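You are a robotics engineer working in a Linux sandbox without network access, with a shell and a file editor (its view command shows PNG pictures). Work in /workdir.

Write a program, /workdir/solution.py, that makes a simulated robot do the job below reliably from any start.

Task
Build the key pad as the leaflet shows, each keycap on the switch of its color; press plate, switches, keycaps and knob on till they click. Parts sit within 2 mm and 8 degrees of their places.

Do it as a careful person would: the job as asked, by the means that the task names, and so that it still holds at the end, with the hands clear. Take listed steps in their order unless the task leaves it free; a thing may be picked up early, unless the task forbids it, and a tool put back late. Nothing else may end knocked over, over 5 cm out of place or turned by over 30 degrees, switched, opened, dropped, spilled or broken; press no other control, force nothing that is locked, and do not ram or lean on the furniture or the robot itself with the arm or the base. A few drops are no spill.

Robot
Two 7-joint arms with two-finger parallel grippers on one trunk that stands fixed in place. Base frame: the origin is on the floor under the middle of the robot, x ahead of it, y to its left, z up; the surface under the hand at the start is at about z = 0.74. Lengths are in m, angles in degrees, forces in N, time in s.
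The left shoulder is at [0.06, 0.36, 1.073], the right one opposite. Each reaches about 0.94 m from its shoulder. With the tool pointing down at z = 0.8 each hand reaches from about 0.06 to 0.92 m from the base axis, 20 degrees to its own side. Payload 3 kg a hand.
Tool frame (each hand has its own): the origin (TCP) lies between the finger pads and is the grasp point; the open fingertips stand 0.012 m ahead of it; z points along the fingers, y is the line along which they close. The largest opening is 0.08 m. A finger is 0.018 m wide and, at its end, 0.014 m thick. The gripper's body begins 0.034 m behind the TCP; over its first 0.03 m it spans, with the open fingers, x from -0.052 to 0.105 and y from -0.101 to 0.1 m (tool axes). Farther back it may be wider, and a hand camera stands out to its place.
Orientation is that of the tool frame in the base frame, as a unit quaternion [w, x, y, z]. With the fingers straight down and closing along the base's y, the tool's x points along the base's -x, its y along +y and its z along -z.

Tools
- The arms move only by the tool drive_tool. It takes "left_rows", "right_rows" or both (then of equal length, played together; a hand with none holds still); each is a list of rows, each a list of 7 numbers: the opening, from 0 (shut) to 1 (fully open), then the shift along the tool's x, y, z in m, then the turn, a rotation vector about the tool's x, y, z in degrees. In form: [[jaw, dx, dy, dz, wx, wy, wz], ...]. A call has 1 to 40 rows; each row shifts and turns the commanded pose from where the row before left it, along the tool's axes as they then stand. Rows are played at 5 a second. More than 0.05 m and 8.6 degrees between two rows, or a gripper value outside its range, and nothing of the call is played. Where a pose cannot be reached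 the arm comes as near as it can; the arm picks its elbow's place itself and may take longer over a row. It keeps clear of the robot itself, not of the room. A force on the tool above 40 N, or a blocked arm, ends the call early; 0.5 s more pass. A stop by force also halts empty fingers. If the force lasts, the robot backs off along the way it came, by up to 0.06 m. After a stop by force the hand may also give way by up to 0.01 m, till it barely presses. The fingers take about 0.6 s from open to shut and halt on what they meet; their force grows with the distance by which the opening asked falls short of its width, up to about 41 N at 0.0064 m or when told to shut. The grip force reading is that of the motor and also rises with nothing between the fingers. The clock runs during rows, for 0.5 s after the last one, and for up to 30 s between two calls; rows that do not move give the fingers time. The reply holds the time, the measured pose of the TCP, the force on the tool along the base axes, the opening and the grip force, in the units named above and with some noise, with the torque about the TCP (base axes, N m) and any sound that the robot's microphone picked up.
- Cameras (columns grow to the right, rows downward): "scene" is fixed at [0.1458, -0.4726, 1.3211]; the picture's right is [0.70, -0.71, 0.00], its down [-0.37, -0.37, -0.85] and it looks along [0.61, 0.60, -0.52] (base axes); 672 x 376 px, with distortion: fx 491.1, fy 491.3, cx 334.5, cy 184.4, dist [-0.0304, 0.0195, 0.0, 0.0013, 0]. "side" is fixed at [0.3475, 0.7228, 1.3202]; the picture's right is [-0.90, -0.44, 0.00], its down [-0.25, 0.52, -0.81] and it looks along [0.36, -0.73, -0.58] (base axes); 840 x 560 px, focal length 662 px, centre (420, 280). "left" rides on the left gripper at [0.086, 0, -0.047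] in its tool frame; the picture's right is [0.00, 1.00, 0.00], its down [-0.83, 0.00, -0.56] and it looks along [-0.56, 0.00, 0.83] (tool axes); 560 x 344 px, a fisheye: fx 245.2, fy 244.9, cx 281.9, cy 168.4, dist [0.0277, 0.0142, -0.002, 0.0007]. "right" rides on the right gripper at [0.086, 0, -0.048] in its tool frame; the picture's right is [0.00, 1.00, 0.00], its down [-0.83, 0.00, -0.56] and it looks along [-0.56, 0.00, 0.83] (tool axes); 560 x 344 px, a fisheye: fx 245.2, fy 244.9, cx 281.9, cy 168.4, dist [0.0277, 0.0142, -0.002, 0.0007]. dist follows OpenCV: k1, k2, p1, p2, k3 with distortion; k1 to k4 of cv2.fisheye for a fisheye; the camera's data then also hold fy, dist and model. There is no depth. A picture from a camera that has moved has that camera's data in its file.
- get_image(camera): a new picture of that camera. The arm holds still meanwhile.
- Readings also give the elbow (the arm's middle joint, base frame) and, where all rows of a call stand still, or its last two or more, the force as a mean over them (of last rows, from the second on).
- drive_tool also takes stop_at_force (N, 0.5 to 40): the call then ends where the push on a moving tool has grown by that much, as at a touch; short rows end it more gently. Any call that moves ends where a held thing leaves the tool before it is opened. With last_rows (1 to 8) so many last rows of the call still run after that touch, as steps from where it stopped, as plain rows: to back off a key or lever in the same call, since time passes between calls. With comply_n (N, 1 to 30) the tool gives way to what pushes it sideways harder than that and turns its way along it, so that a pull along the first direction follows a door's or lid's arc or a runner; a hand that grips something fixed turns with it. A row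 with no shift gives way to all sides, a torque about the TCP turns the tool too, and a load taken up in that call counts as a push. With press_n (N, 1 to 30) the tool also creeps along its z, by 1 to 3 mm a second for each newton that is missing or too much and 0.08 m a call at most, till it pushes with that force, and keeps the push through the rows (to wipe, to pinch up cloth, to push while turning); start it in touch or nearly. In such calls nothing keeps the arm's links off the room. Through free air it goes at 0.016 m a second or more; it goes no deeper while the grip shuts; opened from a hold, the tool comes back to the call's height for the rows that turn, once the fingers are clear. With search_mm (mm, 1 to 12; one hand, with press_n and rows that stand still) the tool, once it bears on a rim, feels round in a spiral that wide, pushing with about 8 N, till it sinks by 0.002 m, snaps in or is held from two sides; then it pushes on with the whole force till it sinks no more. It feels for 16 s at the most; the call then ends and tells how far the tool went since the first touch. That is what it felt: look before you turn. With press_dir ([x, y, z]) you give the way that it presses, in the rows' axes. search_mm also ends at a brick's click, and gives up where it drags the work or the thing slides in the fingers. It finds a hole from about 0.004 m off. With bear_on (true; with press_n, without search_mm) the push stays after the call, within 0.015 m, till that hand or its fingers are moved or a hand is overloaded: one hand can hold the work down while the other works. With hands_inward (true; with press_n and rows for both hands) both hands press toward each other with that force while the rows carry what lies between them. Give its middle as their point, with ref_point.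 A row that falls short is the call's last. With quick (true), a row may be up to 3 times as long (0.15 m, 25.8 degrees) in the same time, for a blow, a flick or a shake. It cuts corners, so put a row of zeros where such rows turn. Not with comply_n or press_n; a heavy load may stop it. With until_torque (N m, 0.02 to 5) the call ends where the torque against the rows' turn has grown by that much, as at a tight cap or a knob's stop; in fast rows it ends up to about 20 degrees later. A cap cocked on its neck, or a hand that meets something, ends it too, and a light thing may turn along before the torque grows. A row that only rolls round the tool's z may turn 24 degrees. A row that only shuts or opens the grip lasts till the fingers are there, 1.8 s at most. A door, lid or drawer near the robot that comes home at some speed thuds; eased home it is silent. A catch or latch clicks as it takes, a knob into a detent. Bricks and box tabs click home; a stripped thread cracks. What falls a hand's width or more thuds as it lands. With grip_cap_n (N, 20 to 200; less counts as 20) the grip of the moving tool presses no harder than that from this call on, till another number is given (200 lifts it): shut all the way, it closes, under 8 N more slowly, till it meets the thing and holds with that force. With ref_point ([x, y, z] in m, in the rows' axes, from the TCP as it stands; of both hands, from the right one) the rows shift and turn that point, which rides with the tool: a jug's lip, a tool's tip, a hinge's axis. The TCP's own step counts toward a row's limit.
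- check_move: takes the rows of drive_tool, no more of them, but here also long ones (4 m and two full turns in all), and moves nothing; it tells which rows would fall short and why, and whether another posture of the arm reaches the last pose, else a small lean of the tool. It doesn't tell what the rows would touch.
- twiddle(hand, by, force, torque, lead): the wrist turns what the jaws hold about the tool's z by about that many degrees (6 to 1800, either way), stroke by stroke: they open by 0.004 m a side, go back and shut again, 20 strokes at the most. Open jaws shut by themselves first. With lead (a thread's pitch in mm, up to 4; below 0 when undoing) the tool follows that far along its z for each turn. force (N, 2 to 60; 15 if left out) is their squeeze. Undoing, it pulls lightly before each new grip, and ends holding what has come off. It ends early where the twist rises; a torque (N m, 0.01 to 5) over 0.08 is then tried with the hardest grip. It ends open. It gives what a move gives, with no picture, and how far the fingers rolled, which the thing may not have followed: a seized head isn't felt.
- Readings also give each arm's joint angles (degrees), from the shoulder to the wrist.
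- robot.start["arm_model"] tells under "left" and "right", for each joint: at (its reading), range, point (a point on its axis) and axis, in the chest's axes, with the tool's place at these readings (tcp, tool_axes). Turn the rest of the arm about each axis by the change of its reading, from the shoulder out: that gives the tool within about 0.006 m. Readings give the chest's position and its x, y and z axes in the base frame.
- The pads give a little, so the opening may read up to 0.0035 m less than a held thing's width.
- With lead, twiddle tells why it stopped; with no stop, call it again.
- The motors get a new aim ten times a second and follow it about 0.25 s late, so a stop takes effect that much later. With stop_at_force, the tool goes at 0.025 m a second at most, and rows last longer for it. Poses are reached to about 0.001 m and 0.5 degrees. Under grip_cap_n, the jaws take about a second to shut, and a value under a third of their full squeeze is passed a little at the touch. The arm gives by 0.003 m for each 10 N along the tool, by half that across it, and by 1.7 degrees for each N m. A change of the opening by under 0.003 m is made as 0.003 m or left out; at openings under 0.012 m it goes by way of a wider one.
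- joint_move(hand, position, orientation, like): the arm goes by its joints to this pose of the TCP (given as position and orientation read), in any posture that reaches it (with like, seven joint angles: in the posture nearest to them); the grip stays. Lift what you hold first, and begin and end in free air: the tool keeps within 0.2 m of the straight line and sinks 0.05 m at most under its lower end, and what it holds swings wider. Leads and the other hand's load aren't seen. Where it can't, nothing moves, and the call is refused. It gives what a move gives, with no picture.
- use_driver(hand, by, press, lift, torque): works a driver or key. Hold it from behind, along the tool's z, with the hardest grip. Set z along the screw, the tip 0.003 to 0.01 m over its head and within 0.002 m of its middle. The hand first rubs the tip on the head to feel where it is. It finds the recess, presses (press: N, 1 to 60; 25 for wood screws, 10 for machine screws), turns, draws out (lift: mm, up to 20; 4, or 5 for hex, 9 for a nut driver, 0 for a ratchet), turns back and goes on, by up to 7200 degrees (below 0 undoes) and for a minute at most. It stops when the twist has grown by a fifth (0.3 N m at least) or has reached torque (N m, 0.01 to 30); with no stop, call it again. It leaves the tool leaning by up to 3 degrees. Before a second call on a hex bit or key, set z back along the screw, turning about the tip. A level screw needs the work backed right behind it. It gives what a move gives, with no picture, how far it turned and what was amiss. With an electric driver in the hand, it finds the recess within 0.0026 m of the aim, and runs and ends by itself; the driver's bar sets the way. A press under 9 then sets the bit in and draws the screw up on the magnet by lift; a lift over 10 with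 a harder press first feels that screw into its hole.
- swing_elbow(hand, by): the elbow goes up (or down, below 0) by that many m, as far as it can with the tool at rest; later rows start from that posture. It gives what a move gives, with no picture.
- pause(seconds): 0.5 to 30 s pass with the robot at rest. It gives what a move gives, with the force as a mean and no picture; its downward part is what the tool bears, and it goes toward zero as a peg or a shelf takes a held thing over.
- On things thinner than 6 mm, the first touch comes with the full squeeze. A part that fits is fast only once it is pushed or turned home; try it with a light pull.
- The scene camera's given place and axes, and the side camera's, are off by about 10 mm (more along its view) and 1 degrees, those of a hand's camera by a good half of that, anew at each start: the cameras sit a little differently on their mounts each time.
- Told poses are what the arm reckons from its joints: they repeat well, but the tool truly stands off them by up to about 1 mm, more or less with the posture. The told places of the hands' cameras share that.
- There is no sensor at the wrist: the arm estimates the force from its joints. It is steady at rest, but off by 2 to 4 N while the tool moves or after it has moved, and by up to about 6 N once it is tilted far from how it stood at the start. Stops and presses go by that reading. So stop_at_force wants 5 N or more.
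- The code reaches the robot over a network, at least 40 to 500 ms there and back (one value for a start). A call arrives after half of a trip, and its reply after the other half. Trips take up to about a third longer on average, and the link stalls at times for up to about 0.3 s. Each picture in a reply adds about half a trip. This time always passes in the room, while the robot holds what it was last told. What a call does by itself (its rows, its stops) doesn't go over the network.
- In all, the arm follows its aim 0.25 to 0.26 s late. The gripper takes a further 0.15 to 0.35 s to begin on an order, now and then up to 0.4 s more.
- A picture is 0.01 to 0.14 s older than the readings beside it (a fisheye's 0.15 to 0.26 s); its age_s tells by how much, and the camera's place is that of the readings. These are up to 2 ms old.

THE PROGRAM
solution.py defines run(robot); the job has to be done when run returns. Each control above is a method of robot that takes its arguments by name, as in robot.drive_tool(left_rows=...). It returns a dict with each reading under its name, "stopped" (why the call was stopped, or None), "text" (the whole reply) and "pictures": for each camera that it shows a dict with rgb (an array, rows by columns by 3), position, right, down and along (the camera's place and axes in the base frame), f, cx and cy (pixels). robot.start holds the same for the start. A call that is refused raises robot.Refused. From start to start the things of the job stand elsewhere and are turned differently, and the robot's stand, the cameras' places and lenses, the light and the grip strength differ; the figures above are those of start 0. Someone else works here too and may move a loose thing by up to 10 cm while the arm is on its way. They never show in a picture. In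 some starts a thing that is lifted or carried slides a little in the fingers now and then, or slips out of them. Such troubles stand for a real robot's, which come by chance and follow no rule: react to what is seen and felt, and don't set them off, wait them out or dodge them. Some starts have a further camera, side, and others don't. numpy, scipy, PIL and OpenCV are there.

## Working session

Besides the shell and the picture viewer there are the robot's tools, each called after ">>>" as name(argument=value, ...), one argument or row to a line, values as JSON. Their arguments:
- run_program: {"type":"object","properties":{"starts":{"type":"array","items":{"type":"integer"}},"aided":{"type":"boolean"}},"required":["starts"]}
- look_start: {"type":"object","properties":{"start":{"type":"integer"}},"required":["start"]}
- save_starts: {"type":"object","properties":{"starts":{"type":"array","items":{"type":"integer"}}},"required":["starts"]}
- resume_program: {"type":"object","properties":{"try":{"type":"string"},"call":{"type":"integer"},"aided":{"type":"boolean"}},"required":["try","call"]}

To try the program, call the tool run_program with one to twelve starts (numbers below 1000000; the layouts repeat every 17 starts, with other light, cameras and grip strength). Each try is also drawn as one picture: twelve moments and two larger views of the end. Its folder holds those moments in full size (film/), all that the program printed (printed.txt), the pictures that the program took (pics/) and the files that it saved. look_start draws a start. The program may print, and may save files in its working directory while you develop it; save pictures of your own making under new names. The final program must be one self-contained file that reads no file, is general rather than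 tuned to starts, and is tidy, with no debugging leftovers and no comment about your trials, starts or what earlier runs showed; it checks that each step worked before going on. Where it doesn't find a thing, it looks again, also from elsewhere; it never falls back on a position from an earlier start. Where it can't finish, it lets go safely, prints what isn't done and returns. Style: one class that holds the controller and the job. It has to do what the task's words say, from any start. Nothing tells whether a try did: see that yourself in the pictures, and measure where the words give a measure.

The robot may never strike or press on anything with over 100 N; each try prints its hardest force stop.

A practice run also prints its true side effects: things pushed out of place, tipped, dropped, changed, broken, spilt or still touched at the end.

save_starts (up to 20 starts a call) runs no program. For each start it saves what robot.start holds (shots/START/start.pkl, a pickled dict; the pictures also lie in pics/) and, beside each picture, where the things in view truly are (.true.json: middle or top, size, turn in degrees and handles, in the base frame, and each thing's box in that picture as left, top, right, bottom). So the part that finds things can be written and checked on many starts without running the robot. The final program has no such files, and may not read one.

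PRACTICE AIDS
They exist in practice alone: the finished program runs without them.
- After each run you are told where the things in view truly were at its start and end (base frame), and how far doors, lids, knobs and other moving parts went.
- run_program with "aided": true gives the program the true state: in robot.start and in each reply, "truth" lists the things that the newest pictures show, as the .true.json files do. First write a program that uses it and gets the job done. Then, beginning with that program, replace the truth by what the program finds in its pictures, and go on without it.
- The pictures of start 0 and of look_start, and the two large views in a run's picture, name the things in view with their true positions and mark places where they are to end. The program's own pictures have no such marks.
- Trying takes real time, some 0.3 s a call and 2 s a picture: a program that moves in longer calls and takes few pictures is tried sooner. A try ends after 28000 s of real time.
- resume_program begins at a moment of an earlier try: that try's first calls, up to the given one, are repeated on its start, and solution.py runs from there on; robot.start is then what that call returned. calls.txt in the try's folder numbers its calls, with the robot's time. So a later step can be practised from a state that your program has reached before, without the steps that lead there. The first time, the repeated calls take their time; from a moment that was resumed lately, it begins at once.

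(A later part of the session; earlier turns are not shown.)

```bash
cd /workdir; ls; ls runs | tail -15; wc -l src/*
```

```text
__pycache__
dev
mk.sh
pics
runs
shots
solution.py
src
start0
v
074_start19
074_start2
074_start25
074_start26
074_start8
075_start20
075_start21
075_start24
075_start26
075_start28
075_start30
075_start31
075_start32
075_start35
075_start40
   471 src/a_geom.py
    91 src/b_search.py
   171 src/c_parts.py
   154 src/d_space.py
   149 src/e_move.py
   233 src/f_look.py
   542 src/g_grasp.py
    94 src/h_job.py
     6 src/z_run.py
  1911 total
```

```bash
cd /workdir; cat src/g_grasp.py
```

```text
    # ------------------------------------------------------------------------ planning

    def seat_of(self, part):
        """The pose in which a part has to end."""
        pad = self.things[self.pad]
        height = FITS[part.kind].seat - (FITS["plate"].seat if self.pad == "plate" else 0)
        place = KEYS[self.colours.index(part.colour)] if part.colour else SHAFT * (part.kind == "knob")
        return placed(body(part.kind, place + height * UP, colour=part.colour), pad)

    def ways_in(self, part):
        """The ways to put a part in, best first: the axis of the pad that the fingers close along, and a roll about x.

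        A finger doesn't fit between two keycaps, unless the hand is rolled to keep that finger high.
        """
        pad = self.things[self.pad]
        place = relative(self.seat_of(part), pad).p
        caps = [np.abs(other.p - place) for other in pad.load if other.kind == part.kind == "keycap"]
        beside, across = (any(apart[axis] < 35 * MM and apart[1 - axis] < MM for apart in caps) for axis in (0, 1))
        return [(0, 0)] * (not beside) + [(1, -ROLL * np.sign(place[1]))] if across else [(1, 0)]

    def seat_pose(self, held):
        """The builder's pose at which what it holds is in its seat, or None if it has none."""
        seat, obstacles, hand = self.seat_of(held), self.obstacles(held.name), relative(body("tool", 0 * UP), held)
        swings = {"board": [0], "plate": [0], "knob": range(0, 360, 10)}.get(held.kind, range(0, 360, 90))
        for axis, roll in self.ways_in(held):
            poses = [placed(hand, body("seat", seat.p, seat.R @ rot("x", roll) @ rot("z", swing))) for swing in swings]
            poses = [pose for pose in poses if abs(pose.R[:, 1] @ seat.R[:, axis]) > 0.95
                     and self.in_reach(self.builder, pose, obstacles, STRETCH + 0.008)]
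            if poses:
                return min(poses, key=lambda pose: abs(posture(self.builder, pose).twist - self.builder.twist.mean()))
        return None

    def can_work_on(self, pad, stretch=STRETCH):
        """Whether the builder can get at all the seats of the pad, in the ways that their keycaps call for."""
        obstacles = self.obstacles(self.pad)
        plain, rolled = ([rot("x", roll) @ pointing(swing) for swing in (0, 180)] for roll in (0, ROLL))
        outer = rolled + [pointing(90), pointing(270)]
        return all(any(self.in_reach(self.builder, placed(body("tool", seat + 34 * MM * UP, R), pad), obstacles, stretch)
                       for R in ways) for seat, ways in zip([*KEYS, SHAFT], [plain] * 3 + [outer, rolled, outer, plain]))

    def plan_grip(self, name, arms):
        """The best way for one of the arms to take a part, or None. If it is square, the builder can fit the part."""
        part, obstacles, around = self.things[name], self.obstacles(name), self.obstacles(name, "table")
        best, floor = None, self.things["table"].p[2] + 0.6 * MM * (part.kind in HEART)
        options = [(grip.cost + (20 * (not grip.square) if arm is self.builder else 27), grip, arm)
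                   for grip, arm in product(grips_of(part), arms)]
        for least, grip, arm in sorted(options, key=lambda option: option[0]):
            if best and least >= best.cost:
                break
            pose, square = body("tool", grip.p, grip.R), grip.square and arm is self.builder
            if is_too_far(arm, pose, STRETCH + 0.006):
                continue
            for play, toll in ((4 * MM, 0), (2.5 * MM, 1), (1.5 * MM, 3)):
                fingers = finger_boxes(pose, grip.width - 2 * MM, grip.span + 2 * play)
                room = clearance(fingers, around, 2.5 * MM)
                cost = least + toll + (2.5 - room / MM) * 2
                if room < 0.6 * MM or lowest(fingers) < floor or (best and cost >= best.cost):
                    continue
                stand = posture(arm, pose)
                cost += abs(stand.twist - arm.twist.mean()) / 100 + 30 * max(stand.stretch - 0.66, 0)
                cost += 10 * (stand.stretch > STRETCH) + 12 * sum(
                    norm(bad.p - pose.p) < 4 * MM and abs(bad.R[:, 1] @ pose.R[:, 1]) > 0.97 for bad in self.bad_grips)
                if (not self.in_reach(arm, pose, obstacles, STRETCH + 0.006)
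                        or square and not self.seat_pose(relative(part, pose))):
                    break
                if not best or cost < best.cost:
                    best = copy(grip)
                    best.arm, best.pose, best.square, best.cost, best.span = arm, pose, square, cost, grip.span + 2 * play
        return best

    def is_handy(self, part, around):
        """Whether the fingers would get round a small part, or at the long edges of a large one, with room to spare."""
        R = rot("z", yaw_of(part.R))
        if part.kind not in HEART:
            return clearance([(part.p + (side * (29 * part.R[:, 1] + 12 * R[:, 1]) + 15 * UP) * MM, R,
                               np.array([16, 12, 15]) * MM) for side in (-1, 1)], around) > 0
        point = np.r_[heart(part)[:2], lowest(boxes_of(part)) + 4.5 * MM + TIP]
        poses = (body("tool", point, R @ pointing(swing) @ rot("y", lean)) for lean in (0, 15, -15) for swing in range(0, 360, 90))
        return any(clearance(finger_boxes(pose, 0, FITS[part.kind].width + 18 * MM), around, 3 * MM) > 1.5 * MM
                   and any(self.in_reach(arm, pose, around) for arm in self.arms) for pose in poses)

    def ground(self, place):
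        """The point of the table, or of a tray's floor, at a place."""
        point = np.array([*place, self.things["table"].p[2]])
        inside = any((np.abs((point - tray.p) @ tray.R) < np.array(TRAY_SHAPE) / 2 * MM).all()
                     for tray in self.things.values() if tray.kind == "tray")
        return point + 4 * MM * inside * UP

    def free_places(self):
        """The places where there is room for what is held; roomy ones, and those on the way to the pad, come first."""
        held, here, around, places = self.arm.held, self.tool().p, self.obstacles("table"), []
        for place in map(self.ground, product(np.arange(0.48, 0.82, 0.012), np.arange(-0.55, 0.55, 0.012))):
            if norm((place - self.arm.shoulder)[:2]) < 0.8 and (held.name == self.todo[0] or norm((place - here)[:2]) > 0.03):
                room = next((room for room in (28, 18, 9) if clearance([box(body("place", place), *slab(
                    *[FITS[held.kind].width / MM / 2 + room] * 2, 2, 30))], around, MM) > 0), None)
                if room:
                    places.append((norm(place - here) + norm(place - self.things[self.pad].p) / 2 - 6 * room * MM, place))
        return [place for _, place in sorted(places, key=lambda entry: entry[0])]

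    def plan_drop(self):
        """The pose at which to set down what is held: as upright as can be, where the next grip on it will be a good one."""
        held, obstacles, around = self.arm.held, self.obstacles(), self.obstacles("table")
        yaw, width, leans = yaw_and_lean(self.tool().R)[0], FITS[held.kind].width, rightings(held)
        lying = tilt_of(TOOL_DOWN @ rot("y", leans[0]) @ held.R) > 45

        def can_retake(place, pose, arms, slants, stretch):
            part = placed(held, pose)
            facing = yaw_and_lean(pose.R)[0] if held.kind in HEART else yaw_of(part.R)
            grips = (body("tool", place + 16 * MM * UP, pointing(facing + swing) @ rot("y", slant)) for slant in slants
                     for swing in range(0, 360, 90 if held.kind in HEART and not lying else 180))
            return any(self.in_reach(arm, grip, obstacles, stretch)
                       and clearance(finger_boxes(grip, width, width + 16 * MM), around) > 0
                       for grip in grips if not lying or grip.R[:2, 2] @ part.R[:2, 2] < 0.1 for arm in arms)

        # Who is to take it next, at which leans, and how far the arms may stretch: from the best case to the worst.
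        best = LEANS if lying else [0]
        cases = [([self.builder], best, STRETCH - 0.01), ([self.builder], best, STRETCH + 0.003),
                 (self.arms, best, STRETCH) if lying else ([self.builder], (-22, 22), STRETCH), (self.arms, [0], STRETCH)]
        for lean, (arms, slants, stretch), place in product(leans[:13:4], cases, self.free_places()):
            if min(norm((place - arm.shoulder)[:2]) for arm in arms) > 0.8 + 0.08 * any(slants):
                continue
            for swing in (0, 30, -30, 60, -60, 90, -90, 135, -135, 180):
                pose = body("tool", 0 * UP, pointing(yaw + swing) @ rot("y", lean))
                pose.p = place - placed(held, pose).p
                pose.p[2] += place[2] + 0.5 * MM - lowest(self.front_boxes(pose, 12 * MM))
                if (self.in_reach(self.arm, pose, obstacles, stretch) and can_retake(place, pose, arms, slants, stretch)
                        and clearance(self.front_boxes(raised(pose, 6 * MM), 12 * MM), around) > 4 * MM):
                    return pose
        raise RuntimeError("there is no free place to set it down")

    def slides(self, thing, suits):
        """The ways in which a thing can be slid to a place that suits; short ones tend to come first."""
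        around, small, ways = self.obstacles(thing.name, "table"), thing.kind in HEART, []
        lift = (1 if small else 3) * MM
        least = min(clearance(boxes_of(raised(thing, lift)), around), 0) - 0.7 * lift
        for angle in range(0, 360, 10 if small else 15):
            way = (rot("z", yaw_of(thing.R)) if small else thing.R) @ rot("z", angle)[:, 0]
            way[2] = max(way[2], 0)
            for distance in np.arange(1, 40) * 4 * MM:
                moved = body(thing.kind, thing.p + way * distance, thing.R)
                if clearance(boxes_of(raised(moved, lift)), around) < least or way[2] * distance > 12 * MM:
                    break
                # A small part turns square to the fingers that push it.
                moved.R = rot("z", wrap(angle, 90) * small) @ moved.R
                if distance > 15 * MM and suits(moved):
                    ways.append(way * distance)
                    break
        return sorted(ways, key=lambda way: norm(way) * self.chance.uniform(1, 2))

    def plan_shove(self, part):
        """An arm, a pose of its shut fingers beside a small part, and a way to push it to a handy place; or None."""
        around, obstacles, own = self.obstacles(part.name, "table"), self.obstacles(part.name), boxes_of(part)
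        ways = self.slides(part, lambda moved: self.is_handy(moved, around))
        arms = sorted(self.arms, key=lambda arm: arm is not self.arm)
        leans = [0 * UP] + [np.radians(lean) * axis for lean in (11, 20) for axis in ring(0 * UP, 1, 0, 8)[1]]

        def gap(pose, way, boxes):
            return clearance(finger_boxes(body("tool", pose.p + way, pose.R), 0, 0), boxes, 3 * MM)

        for lean, arm, way, swing in product(leans, arms, ways, (0, 180, 90, 270)):
            R, ahead = pointing(heading(way) + swing, lean), unit(way)
            if not self.in_reach(arm, body("tool", heart(part) - 15 * MM * ahead - TIP * R[:, 2], R), obstacles):
                continue
            for aside, height in product((0, 4, -4, 8, -8), (2, 6.2)):
                pose = body("tool", heart(part) + (np.cross(UP, ahead) * aside - 14 * ahead) * MM - TIP * R[:, 2], R)
                pose.p[2] += lowest(own) + height * MM - lowest(finger_boxes(pose, 0, 0))
                while gap(pose, 0, stack(own)) < 2 * MM:
                    pose.p -= 2 * MM * ahead
                if gap(pose, 10 * MM * ahead, stack(own)) < -2.5 * MM and all(
                        gap(pose, step, around) > 0.5 * MM and self.in_reach(arm, body("tool", pose.p + step, R), obstacles)
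                        for step in np.outer(np.linspace(0, 1.15, 6), way)):
                    return arm, pose, way
        return None

    def plan_drag(self, name, suits, arm):
        """Where to put an arm's fingers on a thing and which way to go to slide it to a place that suits, or None."""
        thing, around, obstacles = self.things[name], self.obstacles(name, "table"), self.obstacles(name)
        small = thing.kind in HEART
        # If there is no other way, a small part is rolled over what is low enough.
        ways = self.slides(thing, suits) or small and self.slides(raised(thing, 11 * MM), suits)
        middle, R, half = boxes_of(thing)[0]
        top = middle + (np.abs(R[2]) @ half - 2 * MM if small else half[2]) * UP
        if not ways:
            return None
        spots = [(top, (x, y, 0)) for x in (0, 4, -4, 7, -7) for y in (7, -7, 11, -11)]
        if name == "base":
            spots = [(thing.p + post + 23.5 * MM * UP, (0, 0, 0)) for post in POSTS @ R.T]
        outward, jaw = heading(top - arm.shoulder), PINCH * (name == "base")

        def is_clear(pose, way):
            pose = body("tool", pose.p + way - 3 * MM * small * UP, pose.R)
            return (clearance(finger_boxes(pose, 0, jaw), around, MM) > 0.5 * MM
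                    and self.in_reach(arm, pose, obstacles, STRETCH + 0.006))

        leans = [(0, 0), *product((10, 18, 26), (0, 15, -15, 45, -45, 90, -90, 135, -135, 180))]
        for (lean, aside), swing in product(leans, (0, 180, 90, 270, 45, 135, 225, 315)):
            R = pointing(outward + swing, -np.radians(lean) * rot("z", outward + aside)[:, 1])
            poses = [body("tool", spot + R @ offset * MM - TIP * R[:, 2], R) for spot, offset in spots]
            overhangs = [spots[0][0][2] - lowest(finger_boxes(pose, 0, 0)) for pose in poses]
            poses = [raised(pose, overhang) for pose, overhang in zip(poses, overhangs) if overhang < 3.5 * MM or not small]
            poses = [pose for pose in poses if is_clear(pose, 0)]
            for way in ways:
                for pose in sorted(poses, key=lambda pose: -pose.p @ way * (name == "base")):
                    if all(is_clear(pose, way * share) for share in (1, 0.8, 0.6, 0.4, 0.2)):
                        return pose, way * [1, 1, 0]
        return None

    # ------------------------------------------------------------------------ handling

    def lower(self, goal):
        """Feels its way down to a pose; gives how far above it the hand has stayed."""
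        for _ in range(2):
            before = self.tool().p[2]
            if not self.go(goal, 2 * MM, stop_at_force=7) or before - self.tool().p[2] < 1 * MM:
                break
        return self.tool().p[2] - goal.p[2]

    def pick(self, name, grip, views):
        """Takes a part and lifts it."""
        part = self.things[name]
        hand = relative(grip.pose, part)
        self.arm.jaw = grip.span / OPENING
        self.travel(raised(grip.pose, 32 * MM))
        last = self.look()
        check = copy(part)
        fit([check], [last], (2, 2, 0.3, 0, 0, 1), self.others(name))
        if check.score < 0.4 and part.kind in HEART:
            raise RuntimeError(f"the {name} is not where it was")
< truncated lines 230-253 >
...idth:
            self.note_loss()

    def shove(self, name):
        """Pushes a small part from the side to a place where it is easy to take; tells whether it can."""
        plan = self.things[name].kind in HEART and self.plan_shove(self.things[name])
        if not plan:
            return False
        arm, pose, way = plan
        self.engage(arm)
        self.arm.jaw = 0
        self.travel(raised(pose, 25 * MM), rest=6)
        self.settle(raised(pose, 10 * MM))
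        self.lower(raised(pose, -3 * MM))
        self.shift(2 * MM * UP)
        self.shift(way + 5 * MM * unit(way), step=3 * MM, stop_at_force=12)
        self.shift(-3 * MM * unit(way))
        self.shift(30 * MM * UP, step=7 * MM)
        self.things[name].p += way
        return True

    def drag(self, name, suits, arm):
        """Slides a part by its top, or the base by a post, to a place that suits; tells whether the arm can."""
        plan = self.plan_drag(name, suits, arm)
        if not plan:
            return False
        pose, way = plan
        self.engage(arm)
        self.arm.jaw = PINCH / OPENING * (name == "base")
        self.travel(raised(pose, 30 * MM), rest=6)
        if name == "base":
            self.lower(pose)
            self.set_jaw(0)
            self.shift(way + MM * UP, step=4 * MM, stop_at_force=15)
            self.set_jaw(PINCH)
        elif self.lower(raised(pose, -8 * MM)) < 1 * MM:
            raise RuntimeError(f"the fingers have missed the {name}")
        elif self.things[name].kind in HEART:
            self.shift(-2 * MM * UP)
            self.shift(way, step=3 * MM)
        else:
            self.shift(way, step=3 * MM, press_n=5, press_dir=(-UP @ pose.R).tolist())
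        self.shift(35 * MM * UP, step=7 * MM)
        self.things[name].p += way
        return True

    def move_base(self, away_from=None):
        """Slides the base to a place where the builder can work on it, well away from a part that lies against it."""
        self.use(self.builder)
        yaw, around = heading(self.things["base"].p - self.arm.shoulder), self.obstacles("base", "table")
        if away_from or self.sight("base", (10, 0, 120), yaw) and not self.can_work_on(self.things["base"]):
            if not self.drag("base", lambda base: self.can_work_on(base, STRETCH - 0.01) and (
                    clearance(boxes_of(base), stack(boxes_of(away_from)), 0.1) > 50 * MM if away_from
                    else clearance(boxes_of(base), around) > 10 * MM), self.builder):
                raise RuntimeError("there is no better place for the base")
            self.locate("base", yaw)

    def make_room(self, name):
        """Frees a part that the fingers can't get at: by sliding it or the base, or by taking a neighbour away."""
        part, around = self.things[name], self.obstacles(name, "table")

        def distance(thing):
            return min(norm((thing.p - arm.shoulder)[:2]) for arm in self.arms)

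        if self.shove(name):
            return
        aims = [lambda moved: self.is_handy(moved, around)]
        aims += [lambda moved: distance(moved) < distance(part) - 0.012] * (part.kind in HEART)
        near = [other for other in self.things.values() if other.kind in HEART and other.name != name
                and norm(other.p - part.p) < 45 * MM and self.plan_grip(other.name, self.arms)]
        arms = sorted(self.arms, key=lambda arm: arm is not self.arm)
        if near and name == self.todo[0]:
            self.take(min(near, key=lambda other: norm(other.p - part.p)).name)
        elif not any(self.drag(name, aim, arm) for aim, arm in product(aims, arms)):
            if self.pad != "base":
                raise RuntimeError(f"there is no way to take hold of the {name}")
            self.move_base(part)

    def take(self, name):
        """Looks at a part and picks it up; if there is no room for the fingers, it makes room."""
        part, planned = self.things[name], self.plan_grip(name, self.arms)
        self.engage(planned.arm if planned else min(self.arms, key=lambda arm: norm(arm.shoulder - part.p)))
        yaw = yaw_and_lean(planned.pose.R)[0] if planned else heading(part.p - self.arm.shoulder)
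        self.arm.jaw = 0.45 if part.kind in HEART else 1.0
        views = self.inspect(name, yaw) if part.kind in HEART else self.locate(name, yaw)
        if not views:
            return self.hunt(name)
        if (name == self.todo[0] and part.kind != "switch" and self.arm is self.builder and not self.doubted
                and self.is_seated(name, views)):
            return self.finish(name)
        grip, best = self.plan_grip(name, [self.arm]), self.plan_grip(name, self.arms)
        self.tries += 1
        if self.tries > 4 or not planned and not best:
            self.tries = 0
            self.make_room(name)
        elif best and best.awkward and self.tries < 3 and self.shove(name):
            return
        elif grip and (grip.square or grip.cost < best.cost + 8):
            self.pick(name, grip, views)

    def release(self, play=5 * MM):
        """Opens the fingers a little and draws them up; the part stays."""
        part, self.arm.held = placed(self.arm.held, self.tool()), None
        self.set_jaw(self.width() + play, 4)
        self.shift(28 * MM * UP, step=7 * MM)
        return part

    def set_down(self):
        pose = self.plan_drop()
        self.travel(raised(pose, 22 * MM))
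        self.lower(pose)
        part = self.release(11 * MM)
        self.things[part.name] = part

    def spare_clicks(self):
        """How many more parts have clicked home than count as fitted; below 0 if one of these has come loose."""
        fitted = sum(part.kind not in ("base", "board") for part in with_load(self.things[self.pad]))
        return self.clicks - self.pops - fitted

    def push(self, seated, stride=2, most=np.inf):
        """Presses down toward a pose by strides (mm), up to a click or a force, then eases off; tells whether it clicked.

        If a part has come loose before, the first click may be its own, so the push goes on.
        """
        self.play([], 2)
        start, idle, clicks, total = self.tool().p, self.force(), self.clicks, np.zeros(3)
        while total[2] > -0.045:
            height, load = self.tool().p[2] - seated.p[2], self.force() - idle
            if (self.clicks > clicks and (self.spare_clicks() > 0 or norm(self.force()) > 32)
                    or height < -4 * MM or norm(load) > min(most, 18 if height > 6 * MM else most)):
                break
            step = np.r_[np.round(load[:2] / 4), -stride if norm(self.force()) < 33 else -1] * MM
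            total += step
            if self.shift(step):
                return self.clicks > clicks
        self.shift(self.tool().p - start - total, step=4 * MM)
        return self.clicks > clicks

    def pose_at(self, seat, place):
        """The upright pose that closes across the pad and has the fingertips at a place (mm) in a seat's frame."""
        point, obstacles = seat.p + seat.R @ place * MM + TIP * UP, self.obstacles()
        return min((body("tool", point, pointing(yaw_of(seat.R) + swing)) for swing in (0, 180)), key=lambda pose: (
            not self.in_reach(self.arm, pose, obstacles), norm(turn_of(pose.R.T @ self.tool().R))))

    def centre_board(self):
        """Pushes both ends of plate and board flush with the side of the fingers, which centres the loose board.

        A board that is left at the end of its play can jam there when the pad is pressed.
        """
        seat, around = self.seat_of(body("plate", 0 * UP)), self.obstacles("base", "plate")
        self.arm.jaw = 0
        for end, stroke in ((1, 8 * MM), (-1, 5 * MM)):
            pose, way = self.pose_at(seat, (80 * end, 0, -7.7)), -end * seat.R[:, 0]
            if clearance(finger_boxes(pose, 0, 0), around) > 1.5 * MM and self.in_reach(self.arm, pose, around, STRETCH + 0.008):
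                self.travel(raised(pose, 22 * MM), rest=6)
                self.settle(raised(pose, 12 * MM))
                if self.lower(pose) < 2 * MM:
                    self.shift(way * stroke, step=MM, stop_at_force=10)
                    self.shift(-way * 3 * MM)
                self.shift(22 * MM * UP, step=7 * MM)

    def correct_height(self, error):
        """A touch has shown that everything lies higher than the hand's camera makes out."""
        self.arm.mount[:3] -= error * self.arm.view.tool.R[:, 2] @ self.arm.view.told_R
        self.arm.level += error
        for thing in self.things.values():
            thing.p = thing.p + error * UP

    def press(self, part):
        """Presses a part home with the shut fingertips on its top; tells whether it has clicked."""
        pose = self.pose_at(self.seat_of(part), (0, 0, BULK[part.kind][0][1][2]))
        self.arm.jaw = 0
        self.travel(raised(pose, 20 * MM), rest=6)
        self.settle(raised(pose, (4 + 10 * (part.kind == "knob")) * MM))
        if part.kind != "plate":
            self.lower(raised(pose, 1 * MM))
        clicked = self.push(pose, 1 if part.kind == "plate" else 2)
        if clicked and part.kind == "plate":
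            self.correct_height(np.clip(self.tool().p[2] - pose.p[2], -2 * MM, 2 * MM))
        self.shift(28 * MM * UP, step=7 * MM)
        return clicked

    def feel_in(self, pose, rolled):
        """Lowers the held part into its seat, rubbing it lightly round on a rim; tells whether it has sunk in.

        A rolled keycap sinks too little to tell by, so it is always rubbed round.
        """
        sizes, small, clicks = FITS[self.arm.held.kind], self.arm.held.kind in HEART, self.clicks
        depth = pose.p[2] + sizes.caught - 3 * MM
        self.settle(raised(pose, sizes.clear + 2 * MM * rolled))
        for radius in (1, 2, 0) if rolled else (1, 1, 2, 2, 1, 0):
            stopped = self.shift((depth - self.tool().p[2]) * UP, step=(1 + small) * MM, stop_at_force=5 + 2 * small)
            tool = self.tool()
            ease = 0 if stopped else round(tool.p[2] - depth, 3)
            sunk = self.clicks > clicks or tool.p[2] - pose.p[2] < sizes.caught and not rolled
            if sunk or not radius:
                break
            circle = [(0, 0), *np.round(ring(0 * UP, radius * 1.1, 0, 8 * radius)[0][:, :2], 3), (radius * MM, 0), (0, 0)]
            self.play([body("tool", tool.p + [x, y, ease - MM], tool.R) for x, y in circle], 1)
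        if ease:
            self.shift(ease * UP)
        return sunk or rolled

    def check_hold(self, view):
        """Measures how the part lies in the fingers, as it may have slid."""
        held, view = self.arm.held, Record(**{**vars(view), "blocks": blinds(view.tool, self.width())})
        tries = [placed(body(held.kind, held.p + [x * MM, 0, 0], held.R, held.colour), view.tool)
                 for x in (0, -3, 3, -6, 6, -9, 9, -12, 12)]
        for part in tries:
            fit([part], [view], (1.5, 1.5, 1.5, 4, 4, 2), (), (8, 5, 3, 2, 1.5))
        part = max(tries, key=lambda part: part.score)
        seen = relative(part, view.tool)
        if held.kind not in HEART:
            if part.score < 0.7:
                raise RuntimeError(f"it is not plain to see how the {held.name} is held")
            held.p, held.R = seen.p, seen.R
        return seen, part.score

    def aim(self):
        pose = self.seat_pose(self.arm.held)
        if not pose:
            raise RuntimeError(f"the seat of the {self.arm.held.name} is out of reach")
        return pose

    def line_up(self):
        """Brings the held part over its seat and looks at both; gives the hand's pose with the part seated."""
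        for again in range(3):
            pose, views = self.aim(), []
            if self.pad == "base" or again:
                side = np.sign((pose.p - self.tool().p) @ pose.R[:, 1]) * (-1) ** again
                views = [self.sight(self.pad, (10, 100 * side, 65), yaw_and_lean(pose.R)[0])]
            self.travel(raised(self.aim(), 35 * MM))
            views.append(self.look())
            self.check_hold(views[-1])
            if self.track(self.pad, views):
                return self.aim()
        raise RuntimeError("the pad is not where it was")

    def is_seated(self, name, views):
        """Whether the views show that a part lies in its seat, pressed home or not."""
        part, small = self.things[name], self.things[name].kind in HEART
        if norm(part.p - self.seat_of(part).p) > 15 * MM or small and not self.track(self.pad, views):
            return False
        off = relative(part, self.seat_of(part))
        if not small:
            return off.p[2] < FITS[name].caught and tilt_of(part.R) < 1.1 and abs(yaw_of(off.R)) < 8
        return (norm(off.p[:2]) < 2 * MM and off.p[2] < FITS[part.kind].caught + 0.8 * MM and tilt_of(off.R) < 12
                and (name == "knob" or abs(wrap(yaw_of(off.R), 90)) < 8))

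    def note_fitted(self, name):
        """From now on a part belongs to the pad."""
        seat, pad = self.seat_of(self.things.pop(name)), self.things[self.pad]
        if name == "plate":
            seat.load = [relative(part, seat) for part in with_load(self.things.pop("base"))]
            self.things[name], self.pad = seat, name
        else:
            pad.load = pad.load + [relative(seat, pad)]
        self.todo.remove(name)

    def finish(self, name):
        """Presses home a part that lies in its seat. The board only lies on the posts."""
        part, pad = self.things[name], self.things[self.pad]
        if part.kind not in HEART:
            pad.p, pad.R = np.r_[part.p[:2], pad.p[2]], rot("z", yaw_of(part.R))
        if name == "plate":
            self.centre_board()
        if name != "board" and not self.press(part) and self.spare_clicks() < 1:
            raise RuntimeError(f"the {name} doesn't click in")
        self.note_fitted(name)

    def insert(self):
        """Puts the held part into its seat. If it doesn't click in from the fingers, it is left lying there."""
        held, sizes, clicks = self.arm.held, FITS[self.arm.held.kind], self.clicks
        held.chances -= 1
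        pose = self.line_up()
        rolled = held.kind == "keycap" and tilt_of(placed(held, pose).R) > ROLL / 2
        sunk = self.feel_in(pose, rolled)
        if rolled:
            # This centres the keycap on its stem. Any deeper, the finger would be wedged against the next keycap.
            self.push(pose, most=11)
        elif held.kind in HEART and (self.clicks == clicks or self.spare_clicks() < 1):
            sunk = self.push(pose) or held.kind != "switch" and self.tool().p[2] - pose.p[2] < sizes.caught
        if not sunk:
            held.refused = True
            raise RuntimeError(f"the {held.name} doesn't go in")
        self.things[held.name] = self.release({"keycap": 2, "switch": 3.4}.get(held.kind, 6) * MM)
        if self.clicks > clicks:
            self.note_fitted(held.name)
        elif rolled:
            self.things[held.name].R = self.seat_of(held).R
```

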